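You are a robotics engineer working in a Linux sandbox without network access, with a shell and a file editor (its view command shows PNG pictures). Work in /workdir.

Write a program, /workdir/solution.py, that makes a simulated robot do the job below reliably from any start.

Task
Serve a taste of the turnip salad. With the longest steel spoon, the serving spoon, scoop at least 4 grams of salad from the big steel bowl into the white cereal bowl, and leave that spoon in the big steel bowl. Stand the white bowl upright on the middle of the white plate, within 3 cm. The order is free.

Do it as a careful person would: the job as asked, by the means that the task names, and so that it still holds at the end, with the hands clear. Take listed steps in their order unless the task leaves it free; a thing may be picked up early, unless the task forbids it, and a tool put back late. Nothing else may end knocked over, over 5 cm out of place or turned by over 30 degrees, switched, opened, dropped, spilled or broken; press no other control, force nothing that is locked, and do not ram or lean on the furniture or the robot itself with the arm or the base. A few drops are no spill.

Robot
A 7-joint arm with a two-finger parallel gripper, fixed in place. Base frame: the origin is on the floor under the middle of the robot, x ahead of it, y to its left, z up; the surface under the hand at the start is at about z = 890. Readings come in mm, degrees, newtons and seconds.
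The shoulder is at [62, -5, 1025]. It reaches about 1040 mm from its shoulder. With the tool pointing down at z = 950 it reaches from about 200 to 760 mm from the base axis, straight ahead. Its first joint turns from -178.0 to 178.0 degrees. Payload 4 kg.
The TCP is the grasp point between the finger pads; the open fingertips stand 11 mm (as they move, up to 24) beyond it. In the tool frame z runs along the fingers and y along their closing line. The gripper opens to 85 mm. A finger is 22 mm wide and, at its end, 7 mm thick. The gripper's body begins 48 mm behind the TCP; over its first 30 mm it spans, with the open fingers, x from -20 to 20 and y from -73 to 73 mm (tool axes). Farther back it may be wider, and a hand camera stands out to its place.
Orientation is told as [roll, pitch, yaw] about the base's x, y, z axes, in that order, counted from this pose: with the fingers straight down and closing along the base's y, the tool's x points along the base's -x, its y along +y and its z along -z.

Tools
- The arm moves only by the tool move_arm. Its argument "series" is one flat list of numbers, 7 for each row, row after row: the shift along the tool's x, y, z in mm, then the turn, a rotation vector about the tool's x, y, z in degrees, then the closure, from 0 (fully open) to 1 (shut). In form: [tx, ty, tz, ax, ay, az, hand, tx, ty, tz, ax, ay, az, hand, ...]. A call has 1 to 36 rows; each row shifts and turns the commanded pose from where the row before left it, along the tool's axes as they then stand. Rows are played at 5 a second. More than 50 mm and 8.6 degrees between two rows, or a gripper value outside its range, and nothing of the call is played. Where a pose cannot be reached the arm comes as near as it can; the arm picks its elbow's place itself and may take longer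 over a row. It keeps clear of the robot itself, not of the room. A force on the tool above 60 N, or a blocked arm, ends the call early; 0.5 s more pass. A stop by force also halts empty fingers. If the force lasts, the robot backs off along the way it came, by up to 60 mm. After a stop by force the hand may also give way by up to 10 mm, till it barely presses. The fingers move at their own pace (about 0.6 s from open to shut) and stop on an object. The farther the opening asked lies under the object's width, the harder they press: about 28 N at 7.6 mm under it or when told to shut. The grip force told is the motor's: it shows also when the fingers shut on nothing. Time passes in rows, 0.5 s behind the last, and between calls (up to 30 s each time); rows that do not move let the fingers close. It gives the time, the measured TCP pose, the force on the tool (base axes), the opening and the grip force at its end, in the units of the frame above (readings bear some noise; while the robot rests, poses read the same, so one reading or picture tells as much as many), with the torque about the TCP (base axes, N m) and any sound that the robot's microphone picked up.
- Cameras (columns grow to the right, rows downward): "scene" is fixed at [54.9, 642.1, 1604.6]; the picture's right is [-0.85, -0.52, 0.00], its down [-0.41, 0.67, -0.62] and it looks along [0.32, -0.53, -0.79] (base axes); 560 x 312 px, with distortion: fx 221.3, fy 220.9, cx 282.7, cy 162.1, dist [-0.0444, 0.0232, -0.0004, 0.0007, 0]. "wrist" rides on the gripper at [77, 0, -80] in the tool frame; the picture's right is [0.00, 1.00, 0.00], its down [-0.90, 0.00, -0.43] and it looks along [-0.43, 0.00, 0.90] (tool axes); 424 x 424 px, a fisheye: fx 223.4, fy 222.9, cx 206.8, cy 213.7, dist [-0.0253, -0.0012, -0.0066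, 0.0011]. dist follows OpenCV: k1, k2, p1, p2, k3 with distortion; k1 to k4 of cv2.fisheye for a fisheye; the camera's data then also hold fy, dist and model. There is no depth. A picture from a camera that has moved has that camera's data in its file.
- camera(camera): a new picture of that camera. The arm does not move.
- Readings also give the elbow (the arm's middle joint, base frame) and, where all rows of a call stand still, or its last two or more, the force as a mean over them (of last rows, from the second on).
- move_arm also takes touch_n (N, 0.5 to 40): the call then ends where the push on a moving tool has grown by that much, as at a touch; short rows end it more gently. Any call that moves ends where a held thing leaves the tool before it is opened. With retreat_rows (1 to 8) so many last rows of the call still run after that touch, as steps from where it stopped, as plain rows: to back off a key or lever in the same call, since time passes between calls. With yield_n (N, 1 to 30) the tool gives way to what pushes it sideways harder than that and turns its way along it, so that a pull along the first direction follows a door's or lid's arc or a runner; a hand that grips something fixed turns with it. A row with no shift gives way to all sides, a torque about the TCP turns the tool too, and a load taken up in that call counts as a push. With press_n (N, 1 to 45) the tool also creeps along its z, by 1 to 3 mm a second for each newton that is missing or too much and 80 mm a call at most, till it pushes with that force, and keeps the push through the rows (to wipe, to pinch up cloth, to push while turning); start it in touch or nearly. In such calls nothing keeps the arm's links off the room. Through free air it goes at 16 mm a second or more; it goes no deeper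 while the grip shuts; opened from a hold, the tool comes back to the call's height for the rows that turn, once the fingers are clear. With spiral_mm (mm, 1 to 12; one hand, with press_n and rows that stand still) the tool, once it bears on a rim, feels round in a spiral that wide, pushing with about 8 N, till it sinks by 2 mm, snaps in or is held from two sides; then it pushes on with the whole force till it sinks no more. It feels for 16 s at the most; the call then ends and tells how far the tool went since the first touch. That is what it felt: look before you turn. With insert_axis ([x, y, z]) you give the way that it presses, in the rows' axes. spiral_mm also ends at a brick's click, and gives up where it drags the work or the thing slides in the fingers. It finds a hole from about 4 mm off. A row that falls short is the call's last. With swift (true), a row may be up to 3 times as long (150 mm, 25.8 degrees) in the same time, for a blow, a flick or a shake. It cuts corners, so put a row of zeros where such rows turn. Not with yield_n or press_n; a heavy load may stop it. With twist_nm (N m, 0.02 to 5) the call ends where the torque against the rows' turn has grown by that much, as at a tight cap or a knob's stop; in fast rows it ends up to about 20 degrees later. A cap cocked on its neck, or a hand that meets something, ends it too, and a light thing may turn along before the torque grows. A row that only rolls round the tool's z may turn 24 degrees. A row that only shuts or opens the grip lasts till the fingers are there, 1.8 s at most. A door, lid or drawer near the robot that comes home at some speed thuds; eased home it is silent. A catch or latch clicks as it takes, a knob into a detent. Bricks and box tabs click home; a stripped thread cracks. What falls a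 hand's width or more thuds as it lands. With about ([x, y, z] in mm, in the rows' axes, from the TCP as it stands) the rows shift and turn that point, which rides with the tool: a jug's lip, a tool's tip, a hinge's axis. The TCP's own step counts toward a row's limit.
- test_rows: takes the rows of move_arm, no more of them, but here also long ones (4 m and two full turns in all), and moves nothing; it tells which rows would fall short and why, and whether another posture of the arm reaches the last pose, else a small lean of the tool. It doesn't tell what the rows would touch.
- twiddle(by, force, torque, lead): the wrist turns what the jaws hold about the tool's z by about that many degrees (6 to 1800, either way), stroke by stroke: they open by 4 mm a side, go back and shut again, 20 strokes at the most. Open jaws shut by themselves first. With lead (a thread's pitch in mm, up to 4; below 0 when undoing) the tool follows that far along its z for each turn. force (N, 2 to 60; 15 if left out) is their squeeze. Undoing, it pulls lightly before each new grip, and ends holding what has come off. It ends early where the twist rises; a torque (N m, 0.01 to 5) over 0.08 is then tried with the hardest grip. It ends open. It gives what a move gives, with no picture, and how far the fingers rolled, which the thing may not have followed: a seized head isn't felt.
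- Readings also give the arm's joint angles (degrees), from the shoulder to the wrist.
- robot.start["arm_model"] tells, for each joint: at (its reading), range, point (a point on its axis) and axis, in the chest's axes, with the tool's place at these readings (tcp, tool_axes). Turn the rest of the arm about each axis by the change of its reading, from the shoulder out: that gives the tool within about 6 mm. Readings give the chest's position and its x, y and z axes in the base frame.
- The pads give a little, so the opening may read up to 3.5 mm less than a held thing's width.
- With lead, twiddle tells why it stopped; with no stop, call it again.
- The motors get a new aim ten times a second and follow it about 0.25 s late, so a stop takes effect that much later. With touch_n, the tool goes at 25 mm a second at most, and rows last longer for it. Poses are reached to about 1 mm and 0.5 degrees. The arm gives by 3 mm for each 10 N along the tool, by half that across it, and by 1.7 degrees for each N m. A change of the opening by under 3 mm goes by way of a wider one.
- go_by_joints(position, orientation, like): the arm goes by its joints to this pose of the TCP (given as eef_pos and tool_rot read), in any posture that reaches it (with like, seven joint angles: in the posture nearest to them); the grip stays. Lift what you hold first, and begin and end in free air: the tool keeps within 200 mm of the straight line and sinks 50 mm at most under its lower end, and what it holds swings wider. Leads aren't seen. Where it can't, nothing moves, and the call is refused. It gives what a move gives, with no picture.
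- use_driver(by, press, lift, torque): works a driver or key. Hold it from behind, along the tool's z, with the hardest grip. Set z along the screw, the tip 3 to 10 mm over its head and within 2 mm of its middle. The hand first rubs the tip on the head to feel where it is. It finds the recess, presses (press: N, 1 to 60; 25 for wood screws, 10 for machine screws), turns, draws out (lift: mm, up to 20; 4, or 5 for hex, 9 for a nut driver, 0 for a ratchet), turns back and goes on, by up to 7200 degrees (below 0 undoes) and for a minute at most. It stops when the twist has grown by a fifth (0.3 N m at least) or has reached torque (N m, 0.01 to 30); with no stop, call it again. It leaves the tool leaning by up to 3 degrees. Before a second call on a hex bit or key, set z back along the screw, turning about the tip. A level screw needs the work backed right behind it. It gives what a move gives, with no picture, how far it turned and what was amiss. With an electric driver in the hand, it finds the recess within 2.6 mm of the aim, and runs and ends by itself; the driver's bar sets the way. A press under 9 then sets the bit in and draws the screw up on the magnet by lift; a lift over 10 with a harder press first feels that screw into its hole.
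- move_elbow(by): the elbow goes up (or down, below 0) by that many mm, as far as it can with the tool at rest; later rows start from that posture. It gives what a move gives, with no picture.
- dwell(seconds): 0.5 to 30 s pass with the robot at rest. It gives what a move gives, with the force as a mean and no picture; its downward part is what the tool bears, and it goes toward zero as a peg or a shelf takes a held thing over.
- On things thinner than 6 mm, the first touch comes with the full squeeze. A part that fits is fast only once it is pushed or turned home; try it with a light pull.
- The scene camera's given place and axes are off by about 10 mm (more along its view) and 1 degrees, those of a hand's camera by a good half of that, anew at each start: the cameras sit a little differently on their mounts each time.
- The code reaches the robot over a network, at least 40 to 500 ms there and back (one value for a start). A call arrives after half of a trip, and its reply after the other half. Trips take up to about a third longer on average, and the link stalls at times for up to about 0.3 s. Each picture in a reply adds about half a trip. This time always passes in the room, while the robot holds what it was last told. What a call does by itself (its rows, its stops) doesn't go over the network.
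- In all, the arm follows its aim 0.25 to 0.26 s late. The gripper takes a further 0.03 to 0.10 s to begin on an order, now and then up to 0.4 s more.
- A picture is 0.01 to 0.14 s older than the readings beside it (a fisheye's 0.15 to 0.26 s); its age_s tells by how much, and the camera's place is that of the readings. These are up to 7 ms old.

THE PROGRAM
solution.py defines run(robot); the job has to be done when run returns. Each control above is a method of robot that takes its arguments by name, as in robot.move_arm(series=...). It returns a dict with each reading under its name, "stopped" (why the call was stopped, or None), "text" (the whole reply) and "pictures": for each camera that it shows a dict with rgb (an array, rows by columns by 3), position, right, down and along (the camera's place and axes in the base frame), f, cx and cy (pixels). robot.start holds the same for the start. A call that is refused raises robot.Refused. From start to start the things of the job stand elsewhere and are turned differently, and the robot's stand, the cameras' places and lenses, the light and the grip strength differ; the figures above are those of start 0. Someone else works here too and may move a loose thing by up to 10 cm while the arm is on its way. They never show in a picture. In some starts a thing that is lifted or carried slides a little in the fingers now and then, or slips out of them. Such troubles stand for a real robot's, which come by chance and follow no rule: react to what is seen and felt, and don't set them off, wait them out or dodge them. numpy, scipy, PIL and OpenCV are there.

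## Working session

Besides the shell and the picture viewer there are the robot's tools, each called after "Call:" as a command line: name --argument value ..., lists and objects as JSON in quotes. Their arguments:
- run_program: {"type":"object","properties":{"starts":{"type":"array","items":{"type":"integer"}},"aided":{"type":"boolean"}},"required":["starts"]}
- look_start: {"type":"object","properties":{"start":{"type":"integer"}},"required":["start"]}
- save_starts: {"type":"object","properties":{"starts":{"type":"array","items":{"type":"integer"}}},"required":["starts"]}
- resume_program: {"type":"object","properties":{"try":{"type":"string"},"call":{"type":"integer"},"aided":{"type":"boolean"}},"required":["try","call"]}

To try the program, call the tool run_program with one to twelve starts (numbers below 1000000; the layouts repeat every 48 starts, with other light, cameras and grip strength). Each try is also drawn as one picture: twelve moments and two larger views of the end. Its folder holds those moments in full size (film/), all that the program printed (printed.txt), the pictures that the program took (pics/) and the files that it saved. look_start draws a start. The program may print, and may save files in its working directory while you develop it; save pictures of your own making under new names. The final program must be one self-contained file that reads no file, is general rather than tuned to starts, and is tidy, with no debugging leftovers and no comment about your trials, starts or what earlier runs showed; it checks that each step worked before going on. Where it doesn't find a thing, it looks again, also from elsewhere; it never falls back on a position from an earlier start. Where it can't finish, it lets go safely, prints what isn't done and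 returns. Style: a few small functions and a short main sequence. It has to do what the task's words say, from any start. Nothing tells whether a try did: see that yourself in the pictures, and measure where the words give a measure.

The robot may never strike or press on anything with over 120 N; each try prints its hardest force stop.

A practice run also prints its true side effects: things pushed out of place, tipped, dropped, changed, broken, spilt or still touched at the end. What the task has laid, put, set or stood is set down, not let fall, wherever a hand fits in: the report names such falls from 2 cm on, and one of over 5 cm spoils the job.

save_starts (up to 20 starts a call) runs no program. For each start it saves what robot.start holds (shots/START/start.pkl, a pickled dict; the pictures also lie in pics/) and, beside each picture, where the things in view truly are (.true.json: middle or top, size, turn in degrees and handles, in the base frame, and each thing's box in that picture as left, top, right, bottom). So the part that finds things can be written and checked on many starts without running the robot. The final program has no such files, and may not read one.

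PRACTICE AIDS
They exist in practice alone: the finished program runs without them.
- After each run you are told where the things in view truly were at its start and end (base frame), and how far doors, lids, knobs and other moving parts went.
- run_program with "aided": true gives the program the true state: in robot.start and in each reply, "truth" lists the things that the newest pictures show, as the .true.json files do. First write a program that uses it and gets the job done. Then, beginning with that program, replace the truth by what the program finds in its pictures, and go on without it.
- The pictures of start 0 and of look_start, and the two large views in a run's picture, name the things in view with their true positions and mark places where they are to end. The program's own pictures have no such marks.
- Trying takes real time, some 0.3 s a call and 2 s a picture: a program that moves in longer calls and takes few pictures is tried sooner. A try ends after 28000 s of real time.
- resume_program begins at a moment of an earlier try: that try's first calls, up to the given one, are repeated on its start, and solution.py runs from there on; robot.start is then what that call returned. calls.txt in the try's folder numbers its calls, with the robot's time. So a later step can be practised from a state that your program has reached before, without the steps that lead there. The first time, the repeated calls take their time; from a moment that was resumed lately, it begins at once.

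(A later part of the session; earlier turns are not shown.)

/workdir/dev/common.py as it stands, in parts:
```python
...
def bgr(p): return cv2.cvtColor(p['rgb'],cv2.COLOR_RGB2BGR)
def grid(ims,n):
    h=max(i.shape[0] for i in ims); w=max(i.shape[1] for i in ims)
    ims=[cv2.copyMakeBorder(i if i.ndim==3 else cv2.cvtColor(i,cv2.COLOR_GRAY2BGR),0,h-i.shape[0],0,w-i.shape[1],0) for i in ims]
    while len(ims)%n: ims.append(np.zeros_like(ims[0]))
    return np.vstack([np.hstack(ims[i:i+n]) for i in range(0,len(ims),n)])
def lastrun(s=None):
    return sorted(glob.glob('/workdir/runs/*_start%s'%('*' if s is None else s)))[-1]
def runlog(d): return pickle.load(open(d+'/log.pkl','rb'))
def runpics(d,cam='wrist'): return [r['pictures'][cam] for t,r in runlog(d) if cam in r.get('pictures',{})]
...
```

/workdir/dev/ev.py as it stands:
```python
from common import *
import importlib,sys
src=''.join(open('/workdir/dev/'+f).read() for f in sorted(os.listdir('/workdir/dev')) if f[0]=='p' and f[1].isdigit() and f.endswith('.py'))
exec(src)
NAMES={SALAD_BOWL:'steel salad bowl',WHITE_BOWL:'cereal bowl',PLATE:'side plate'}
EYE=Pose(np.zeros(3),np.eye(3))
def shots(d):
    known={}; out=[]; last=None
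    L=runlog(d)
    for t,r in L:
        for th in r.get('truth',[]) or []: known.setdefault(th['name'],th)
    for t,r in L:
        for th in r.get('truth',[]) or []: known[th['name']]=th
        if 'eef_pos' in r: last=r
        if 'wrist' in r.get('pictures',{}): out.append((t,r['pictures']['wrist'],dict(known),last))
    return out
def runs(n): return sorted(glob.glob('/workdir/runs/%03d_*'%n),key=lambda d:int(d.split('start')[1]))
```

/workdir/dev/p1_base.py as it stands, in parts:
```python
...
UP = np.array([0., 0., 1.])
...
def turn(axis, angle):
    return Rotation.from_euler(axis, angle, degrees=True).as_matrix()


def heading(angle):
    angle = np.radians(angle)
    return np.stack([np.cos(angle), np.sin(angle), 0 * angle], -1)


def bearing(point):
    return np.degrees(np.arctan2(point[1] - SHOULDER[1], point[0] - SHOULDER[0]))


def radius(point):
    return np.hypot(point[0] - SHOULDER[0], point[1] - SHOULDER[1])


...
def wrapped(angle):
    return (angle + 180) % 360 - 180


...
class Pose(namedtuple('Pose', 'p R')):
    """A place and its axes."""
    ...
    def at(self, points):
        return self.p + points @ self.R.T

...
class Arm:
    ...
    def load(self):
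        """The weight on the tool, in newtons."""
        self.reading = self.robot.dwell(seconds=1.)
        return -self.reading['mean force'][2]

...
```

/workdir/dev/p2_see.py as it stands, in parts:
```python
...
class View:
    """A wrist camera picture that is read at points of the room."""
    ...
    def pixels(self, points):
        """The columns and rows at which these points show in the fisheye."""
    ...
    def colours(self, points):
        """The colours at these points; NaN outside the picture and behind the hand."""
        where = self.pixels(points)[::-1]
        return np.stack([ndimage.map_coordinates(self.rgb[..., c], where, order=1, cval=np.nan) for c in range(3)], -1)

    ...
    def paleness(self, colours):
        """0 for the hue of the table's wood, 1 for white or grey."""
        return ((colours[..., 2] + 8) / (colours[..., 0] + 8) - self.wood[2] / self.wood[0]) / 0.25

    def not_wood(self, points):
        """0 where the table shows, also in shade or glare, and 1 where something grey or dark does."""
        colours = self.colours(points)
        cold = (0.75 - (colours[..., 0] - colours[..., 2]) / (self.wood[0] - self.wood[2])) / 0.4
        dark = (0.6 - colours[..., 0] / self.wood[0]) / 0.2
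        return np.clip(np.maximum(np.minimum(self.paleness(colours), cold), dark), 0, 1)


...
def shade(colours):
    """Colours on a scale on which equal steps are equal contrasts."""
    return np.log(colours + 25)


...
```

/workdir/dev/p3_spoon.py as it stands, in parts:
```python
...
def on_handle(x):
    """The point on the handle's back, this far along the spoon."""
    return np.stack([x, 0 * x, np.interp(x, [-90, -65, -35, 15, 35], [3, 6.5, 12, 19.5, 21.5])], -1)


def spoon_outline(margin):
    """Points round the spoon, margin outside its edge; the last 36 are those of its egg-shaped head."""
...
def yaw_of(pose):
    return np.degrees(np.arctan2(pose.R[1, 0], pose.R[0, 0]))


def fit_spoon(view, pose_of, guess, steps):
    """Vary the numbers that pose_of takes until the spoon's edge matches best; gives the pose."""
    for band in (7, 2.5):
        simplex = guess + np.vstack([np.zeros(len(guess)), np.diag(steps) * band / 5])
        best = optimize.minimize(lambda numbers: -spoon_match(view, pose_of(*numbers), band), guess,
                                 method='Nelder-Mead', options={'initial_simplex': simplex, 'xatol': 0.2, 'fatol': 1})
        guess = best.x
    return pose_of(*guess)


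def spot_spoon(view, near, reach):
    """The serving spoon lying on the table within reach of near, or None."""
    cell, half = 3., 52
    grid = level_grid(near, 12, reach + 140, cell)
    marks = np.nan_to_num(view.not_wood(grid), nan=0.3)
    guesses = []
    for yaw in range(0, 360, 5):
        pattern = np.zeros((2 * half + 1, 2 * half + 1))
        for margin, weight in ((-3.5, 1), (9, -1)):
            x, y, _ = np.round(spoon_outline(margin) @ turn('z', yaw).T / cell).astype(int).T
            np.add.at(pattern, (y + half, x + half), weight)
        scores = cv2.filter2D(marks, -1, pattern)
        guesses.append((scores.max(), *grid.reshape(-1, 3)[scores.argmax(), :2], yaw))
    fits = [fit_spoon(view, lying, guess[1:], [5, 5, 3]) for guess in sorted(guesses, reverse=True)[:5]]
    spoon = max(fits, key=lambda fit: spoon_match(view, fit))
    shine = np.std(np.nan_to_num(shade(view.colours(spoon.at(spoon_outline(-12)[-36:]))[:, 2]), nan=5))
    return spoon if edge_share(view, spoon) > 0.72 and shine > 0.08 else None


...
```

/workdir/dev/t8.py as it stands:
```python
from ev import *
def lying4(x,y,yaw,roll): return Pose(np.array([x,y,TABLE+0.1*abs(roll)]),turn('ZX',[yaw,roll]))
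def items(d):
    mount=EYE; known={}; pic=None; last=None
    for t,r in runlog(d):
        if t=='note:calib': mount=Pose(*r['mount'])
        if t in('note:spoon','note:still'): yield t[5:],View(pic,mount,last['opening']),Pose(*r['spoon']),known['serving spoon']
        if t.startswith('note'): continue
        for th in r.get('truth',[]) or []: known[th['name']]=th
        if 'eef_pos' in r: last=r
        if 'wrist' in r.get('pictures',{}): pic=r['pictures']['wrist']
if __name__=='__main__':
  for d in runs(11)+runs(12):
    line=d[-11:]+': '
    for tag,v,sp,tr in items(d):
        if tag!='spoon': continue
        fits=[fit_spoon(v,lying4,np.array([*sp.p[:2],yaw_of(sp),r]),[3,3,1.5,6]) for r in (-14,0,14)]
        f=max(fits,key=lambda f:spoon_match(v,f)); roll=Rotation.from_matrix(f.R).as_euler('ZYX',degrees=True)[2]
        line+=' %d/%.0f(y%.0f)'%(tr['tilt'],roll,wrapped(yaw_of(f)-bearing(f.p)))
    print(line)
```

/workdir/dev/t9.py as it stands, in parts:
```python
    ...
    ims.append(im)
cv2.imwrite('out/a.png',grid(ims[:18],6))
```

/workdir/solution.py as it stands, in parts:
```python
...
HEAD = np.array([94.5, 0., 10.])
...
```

```bash
cd /workdir/dev; cat > t12.py <<'E'
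from t8 import *
def egg(margin,n=60):
    x,y,_=heading(np.linspace(-145,145,n)).T
    return HEAD+np.column_stack([(37.8+margin)*x,(27.8+margin-2.5*x)*y,3.2*x])
def edgefit(v,sp,mode):
    n=np.zeros(3)
    def pose(n): return sp@Pose(HEAD+np.r_[n[:2],0]-turn('x',n[2])@HEAD,turn('x',n[2]))
    for band in (9,5,3):
        o=np.arange(-band,band+.1,.25); pts=pose(n).at(np.stack([egg(m) for m in o],1)); c=v.colours(pts)
        if mode==0: g=-np.gradient(v.paleness(c),axis=1)
        elif mode==1: g=np.linalg.norm(np.gradient(shade(c),axis=1),axis=-1)*np.clip(1-np.roll(v.paleness(c),-6,1),0.05,1)
        else:
            out=np.median(v.colours(pose(n).at(np.stack([egg(m) for m in (band+2,band+3,band+4)],1))),axis=1)[:,None]
            d=np.linalg.norm(shade(c)-shade(out),axis=-1); g=-np.gradient(np.tanh(d/.5),axis=1)
        e=v.pixels(pts[np.arange(len(pts)),np.nan_to_num(g).argmax(1)])
        def res(n):
            p=v.pixels(pose(n).at(egg(0))); t=np.gradient(p,axis=1); t/=np.hypot(*t); r=e-p
            return r[0]*t[1]-r[1]*t[0]
        n=optimize.least_squares(res,n,loss='cauchy',f_scale=.7).x
    return n[2]
if __name__=='__main__':
  for d in runs(11)+runs(12):
    line=d[-11:]+': '
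    for tag,v,sp,tr in items(d):
        if np.isnan(v.not_wood(sp.at(spoon_outline(0)[-36:]))).any() or np.linalg.norm(sp.p[:2]-tr['centre'][:2])>12: continue
        line+=' %s%d:'%(tag[1],tr['tilt'])+'/'.join('%.0f'%edgefit(v,sp,m) for m in (0,1,2))
    print(line)
E
python t12.py
```

```text
/011_start1:  p0:18/15/8 p17:15/12/12 p0:-6/-11/-5 p10:-7/-18/-15 t10:2/-12/-10 t10:-7/-12/-10 p14:5/-15/-16 t14:-16/-8/-7 t14:-15/-8/-7
011_start55:  p0:-5/11/-7 p0:-3/17/-8 p3:3/19/-0 t3:7/1/-3 t3:4/-3/-5
011_start57:  p0:-3/-11/-6 t0:-2/1/1 t0:-4/0/1
/012_start1:  p0:20/14/8 p17:16/7/5 p10:-8/-3/-7 p14:-12/-10/-13 p14:-6/-5/-9
/012_start2:  p0:5/-17/-15 p17:17/11/12 t17:18/13/12 t17:16/13/13
012_start11:  p0:-13/1/20 p17:23/15/16 p17:-12/21/21 p17:-11/27/22 p0:-8/2/5 p14:-20/-15/-11 p14:-20/-14/-11 p17:-1/18/19 p17:-9/19/20 p17:-10/19/20
012_start25: 
012_start37:  p0:-3/6/15 p0:-3/9/3 t0:-2/2/2 t0:-1/1/-0
012_start57:  p0:-5/-12/-5 p0:-4/-10/-8 t0:-3/2/-21 t0:-3/0/1
```

```bash
cd /workdir/dev; python - <<'E'
from ev import *
out=[]
for s in range(48):
    d,t=load(s); K={th['name']:th for c in t for th in t[c]}
    f=lambda n:'%3.0f/%3.0f'%(radius(K[n]['centre']),bearing(K[n]['centre'])) if n in K else '   -   '
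    out.append('%2d %s %s %s'%(s,f('steel salad bowl'),f('cereal bowl'),f('side plate')))
for i in range(16): print(' | '.join(out[i::16]))
E
cat > t13.py <<'E'
from ev import *
def edge_match(view,spoon,band=1.5):
    inner,outer=(shade(view.colours(spoon.at(spoon_outline(m)))) for m in (-band,band))
    mid=spoon_outline(0); t=np.cross(spoon_outline(1)-mid,UP); t*=band/np.linalg.norm(t,axis=1)[:,None]
    a,b=(shade(view.colours(spoon.at(mid+k*t))) for k in (-1,1))
    n,t=((inner-outer)**2).sum(1),((a-b)**2).sum(1)
    return np.nansum((n-t)/(n+t+.03))/max(np.isfinite(n+t).sum(),40)
def items(d):
    mount=EYE; known={}; pic=None; last=None
    for t,r in runlog(d):
        if t=='note:calib': mount=Pose(*r['mount'])
        if t=='note:regauge': yield View(pic,mount,last['opening']),Pose(*r['was']),known['serving spoon']
        if t.startswith('note'): continue
        for th in r.get('truth',[]) or []: known[th['name']]=th
        if 'eef_pos' in r: last=r
        if 'wrist' in r.get('pictures',{}): pic=r['pictures']['wrist']
if __name__=='__main__':
  ims=[]
  for d in (lastrun(37),lastrun(57),lastrun(2)):
    for v,sp,tr in items(d):
        pinch=on_handle(-25.)
        def pose_of(slide,aside,pivot):
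            axes=turn('y',pivot); return sp@Pose(pinch-axes@pinch+axes@[slide,aside,0],axes)
        c=[(edge_match(v,pose_of(s,0,p),2.5),s,p) for s in range(-12,13,4) for p in np.arange(-10,36,1.5)]
        sc,s,p=max(c); g=np.array([s,0,p])
        b=optimize.minimize(lambda n:-edge_match(v,pose_of(*n)),g,method='Nelder-Mead',options={'initial_simplex':g+np.vstack([np.zeros(3),np.diag([2,1,1])]),'xatol':.2,'fatol':1})
        f=pose_of(*b.x); e=f.at(np.array([0,0,11.]))-tr['centre']
        im=bgr(v.picture)
        for u in v.pixels(f.at(spoon_outline(0))).T: cv2.circle(im,tuple(int(round(x)) for x in u),1,(0,255,0),-1)
        im=im[20:290,90:330].copy(); cv2.putText(im,'%.2f p%.0f t%d e%s'%(-b.fun,Rotation.from_matrix(f.R).as_euler('ZYX',degrees=True)[1],tr['tilt'],np.round(e).astype(int)),(2,14),0,.45,(0,255,255),1); ims.append(im)
  cv2.imwrite('out/a.png',grid(ims,8))
E
time python t13.py
```

```text
 0 341/ -0 382/ 39 576/ 64 | 16 308/  6 328/ 55 591/ 67 | 32 255/ -2 384/ 58 575/ 71
 1 256/  3 395/ 58 655/ 72 | 17 251/  6 373/ 53 587/ 69 | 33 306/ -3 312/ 50 594/ 69
 2 308/  6 328/ 57 597/ 71 | 18 308/  6 356/ 45 531/ 67 | 34 306/ -3 304/ 44 545/ 65
 3 308/  6 366/ 53 623/ 71 | 19 287/ -0 383/ 55 637/ 69 | 35 308/  6 342/ 52 638/ 72
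 4 274/  2 364/ 46 631/ 71 | 20 317/ 15 370/ 60 637/ 69 | 36 280/ -8 313/ 57 540/ 70
 5 308/  6 381/ 43 539/ 68 | 21 317/ 15 379/ 56 581/ 71 | 37 356/ -3 346/ 46 568/ 61
 6 240/ -0 382/ 61 671/ 73 | 22 532/  0 355/ 23 366/ 85 | 38 274/-13 361/ 54 558/ 67
 7 308/  6 357/ 53 664/ 71 | 23 308/  6 357/ 55 591/ 67 | 39 303/-20 323/ 51 593/ 68
 8 308/  6 377/ 47 535/ 69 | 24 285/-13 360/ 53 591/ 67 | 40 365/-95 377/-57 596/-27
 9 308/  6 344/ 54 591/ 67 | 25 308/  6 361/ 51 591/ 67 | 41 248/  3 379/ 61 597/ 71
10 308/  6 370/ 48 525/ 66 | 26 242/ -7 286/ 51 545/ 65 | 42 461/  0 299/ 26 260/ 82
11 358/  5 377/ 47 610/ 66 | 27 308/  6 377/ 47 534/ 68 | 43 323/-38 374/  3 613/ 25
12 358/  5 386/ 41 680/ 68 | 28 306/ -3 342/ 41 537/ 69 | 44 308/  6 336/ 56 585/ 69
13 317/ 15 407/ 59 710/ 74 | 29 335/ -2 413/ 42 537/ 63 | 45 308/  6 357/ 50 591/ 67
14 274/ -9 371/ 51 607/ 70 | 30 306/ -3 321/ 46 508/ 68 | 46 308/  6 321/ 52 527/ 68
15 308/  6 342/ 53 591/ 67 | 31 356/ -3 358/ 39 584/ 64 | 47 293/-15 275/ 39 666/ 71
real	0m7.741s
user	0m7.712s
sys	0m0.216s
```

View /workdir/dev/out/a.png

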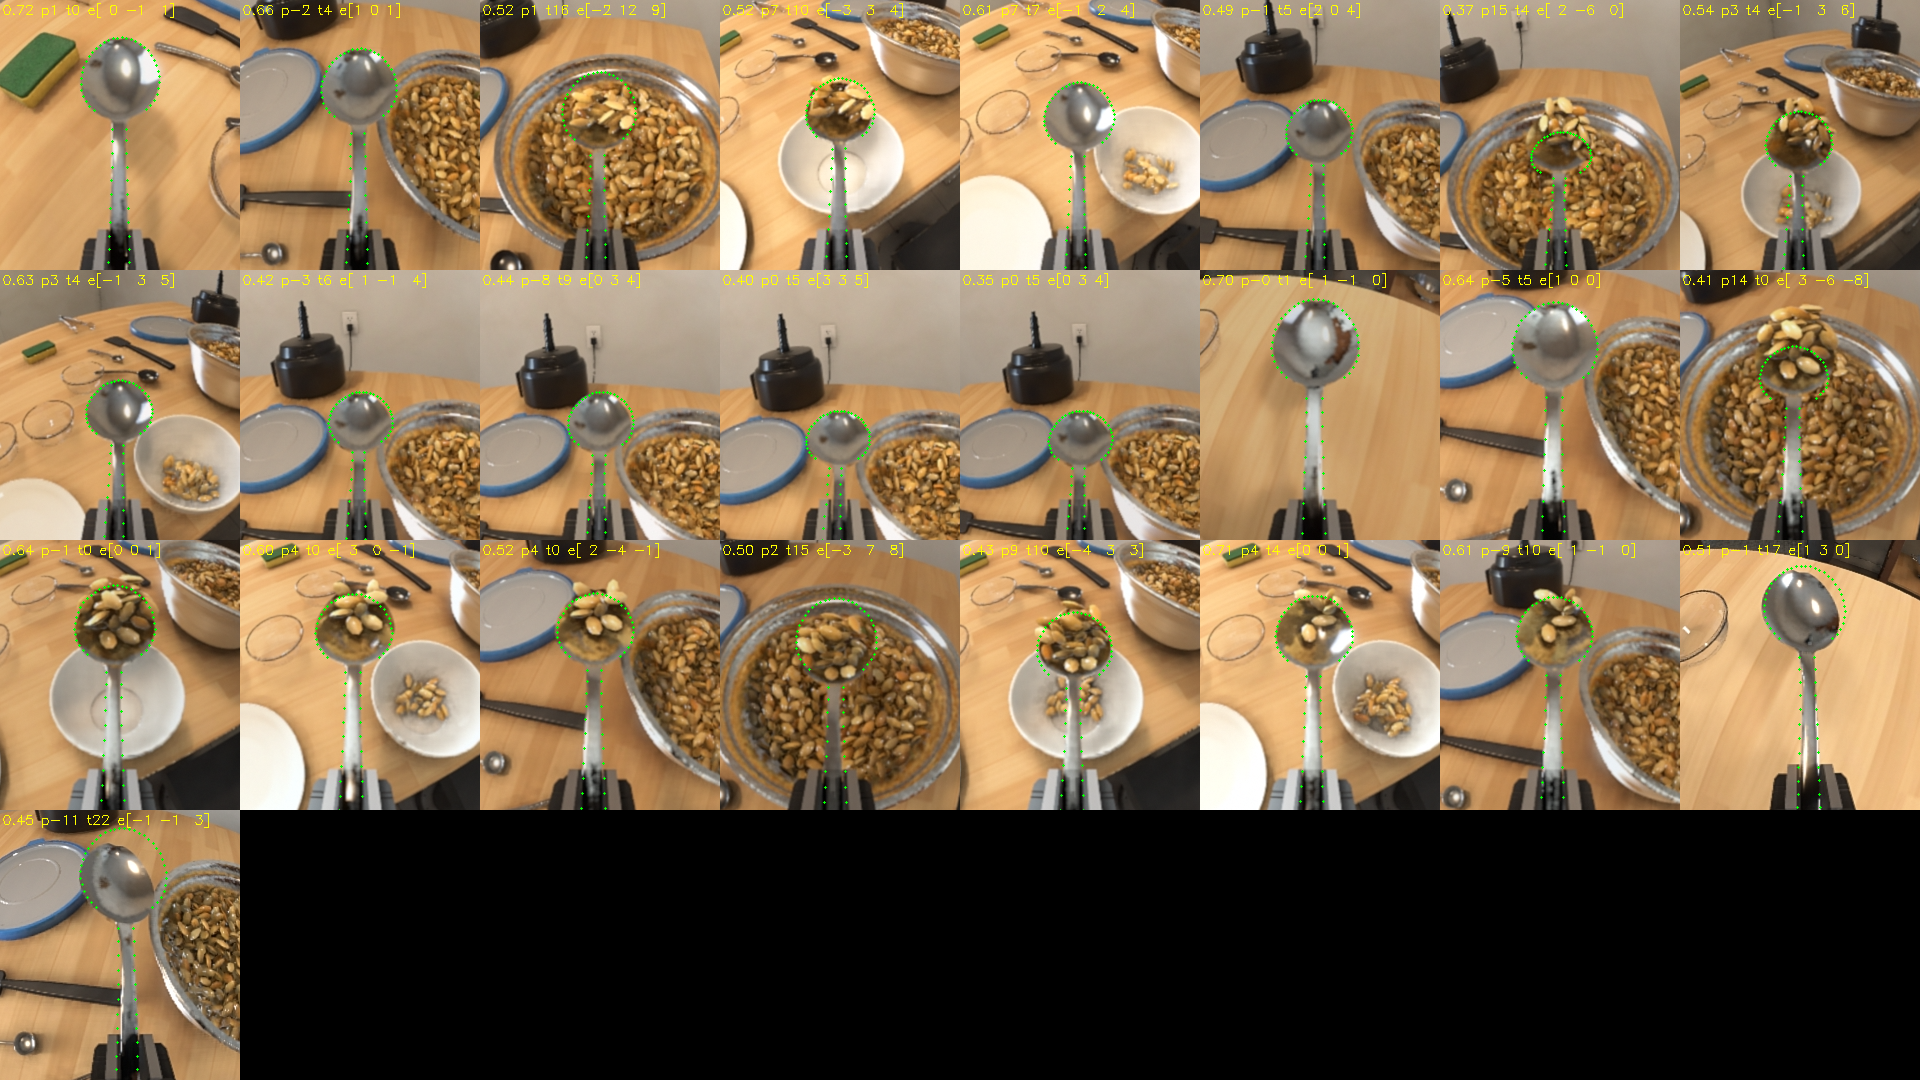

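```bash
cd /workdir/dev; cat > t14.py <<'E'
from t8 import *
from t13 import edge_match
def nm(f,g,st): return optimize.minimize(lambda n:-f(n),g,method='Nelder-Mead',options={'initial_simplex':g+np.vstack([np.zeros(len(g)),np.diag(st)]),'xatol':.2,'fatol':1})
def pose(sp,n):
    c=on_handle(0.); return sp@Pose(c+np.r_[n[:2],0]-turn('ZX',n[2:])@c,turn('ZX',n[2:]))
for d in runs(11)+runs(12):
    line=d[-11:]+': '
    for tag,v,sp,tr in items(d):
        if np.isnan(v.not_wood(sp.at(spoon_outline(0)[-36:]))).any() or np.linalg.norm(sp.p[:2]-tr['centre'][:2])>12: continue
        if tag=='spoon' and abs(wrapped(yaw_of(sp)-bearing(sp.p)))<135: continue
        R=[]
        for r in (-14,0,14):
            g=nm(lambda n:edge_match(v,pose(sp,np.r_[n,r]),3.5),np.zeros(3),[4,3,2]).x
            b=nm(lambda n:edge_match(v,pose(sp,n),1.5),np.r_[g,r],[1.5,1,.7,4]); R.append((-b.fun,b.x[3]))
        line+=' %s%d:%.0f(%.2f)'%(tag[1],tr['tilt'],max(R)[1],max(R)[0])
    print(line)
E
time python t14.py
```

```text
/011_start1:  p0:0(0.66) p17:13(0.65) t10:-4(0.67) t10:-6(0.70) t14:-16(0.72) t14:5(0.68)
011_start55:  t3:-0(0.64) t3:2(0.64)
011_start57:  t0:5(0.60) t0:-1(0.68)
/012_start1:  p0:1(0.67) p17:15(0.64) p10:-7(0.64) p14:-14(0.56)
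/012_start2:  t17:15(0.76) t17:14(0.70)
012_start11:  p17:19(0.78)
012_start25: 
012_start37:  p0:3(0.70) t0:-8(0.72) t0:-5(0.73)
012_start57:  t0:3(0.73) t0:-4(0.76)
real	0m9.:00s
user	0m9.763s
sys	0m0.408s
```

```bash
cd /workdir/dev; python - <<'E'
from ev import *
names={}
for s in range(48):
    d,t=load(s)
    for c in t:
        for th in t[c]: names.setdefault(th['name'],[]).append((s,th))
for n,v in names.items(): print(n,len(v),v[0][0],v[0][1]['centre'],v[0][1]['size'])
P=runpics(lastrun(37)); 
from t13 import items
V=[v for v,_,_ in items(lastrun(37))]
cv2.imwrite('out/a.png',grid([cv2.resize(bgr(V[i].picture),None,fx=1.5,fy=1.5) for i in (1,6,11)],3))
for i in (1,6,11): print(V[i].pose.p.round(), V[i].pose.R[:,2].round(2))
E
```

```text
serving spoon 96 0 [720.0, 430.0, 901.0] [268.0, 57.0, 21.0]
steel salad bowl 96 0 [403.0, -6.0, 953.0] [244.0, 242.0, 126.0]
cereal bowl 96 0 [358.0, 236.0, 924.0] [150.0, 148.0, 68.0]
side plate 96 0 [315.0, 513.0, 900.0] [200.0, 197.0, 20.0]
measuring tablespoon 60 0 [582.0, 213.0, 900.0] [154.0, 46.0, 22.0]
small glass prep bowl 132 0 [599.0, 311.0, 913.0] [91.0, 87.0, 47.0]
measuring teaspoon 38 0 [709.0, 198.0, 897.0] [133.0, 30.0, 15.0]
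black spatula 48 0 [678.0, 108.0, 896.0] [262.0, 52.0, 12.0]
[ 530.  117. 1182.] [ 0.09 -0.27 -0.96]
[ 388.  132. 1176.] [ 0.13 -0.56 -0.82]
[ 523.  169. 1168.] [ 0.15 -0.73 -0.66]
```

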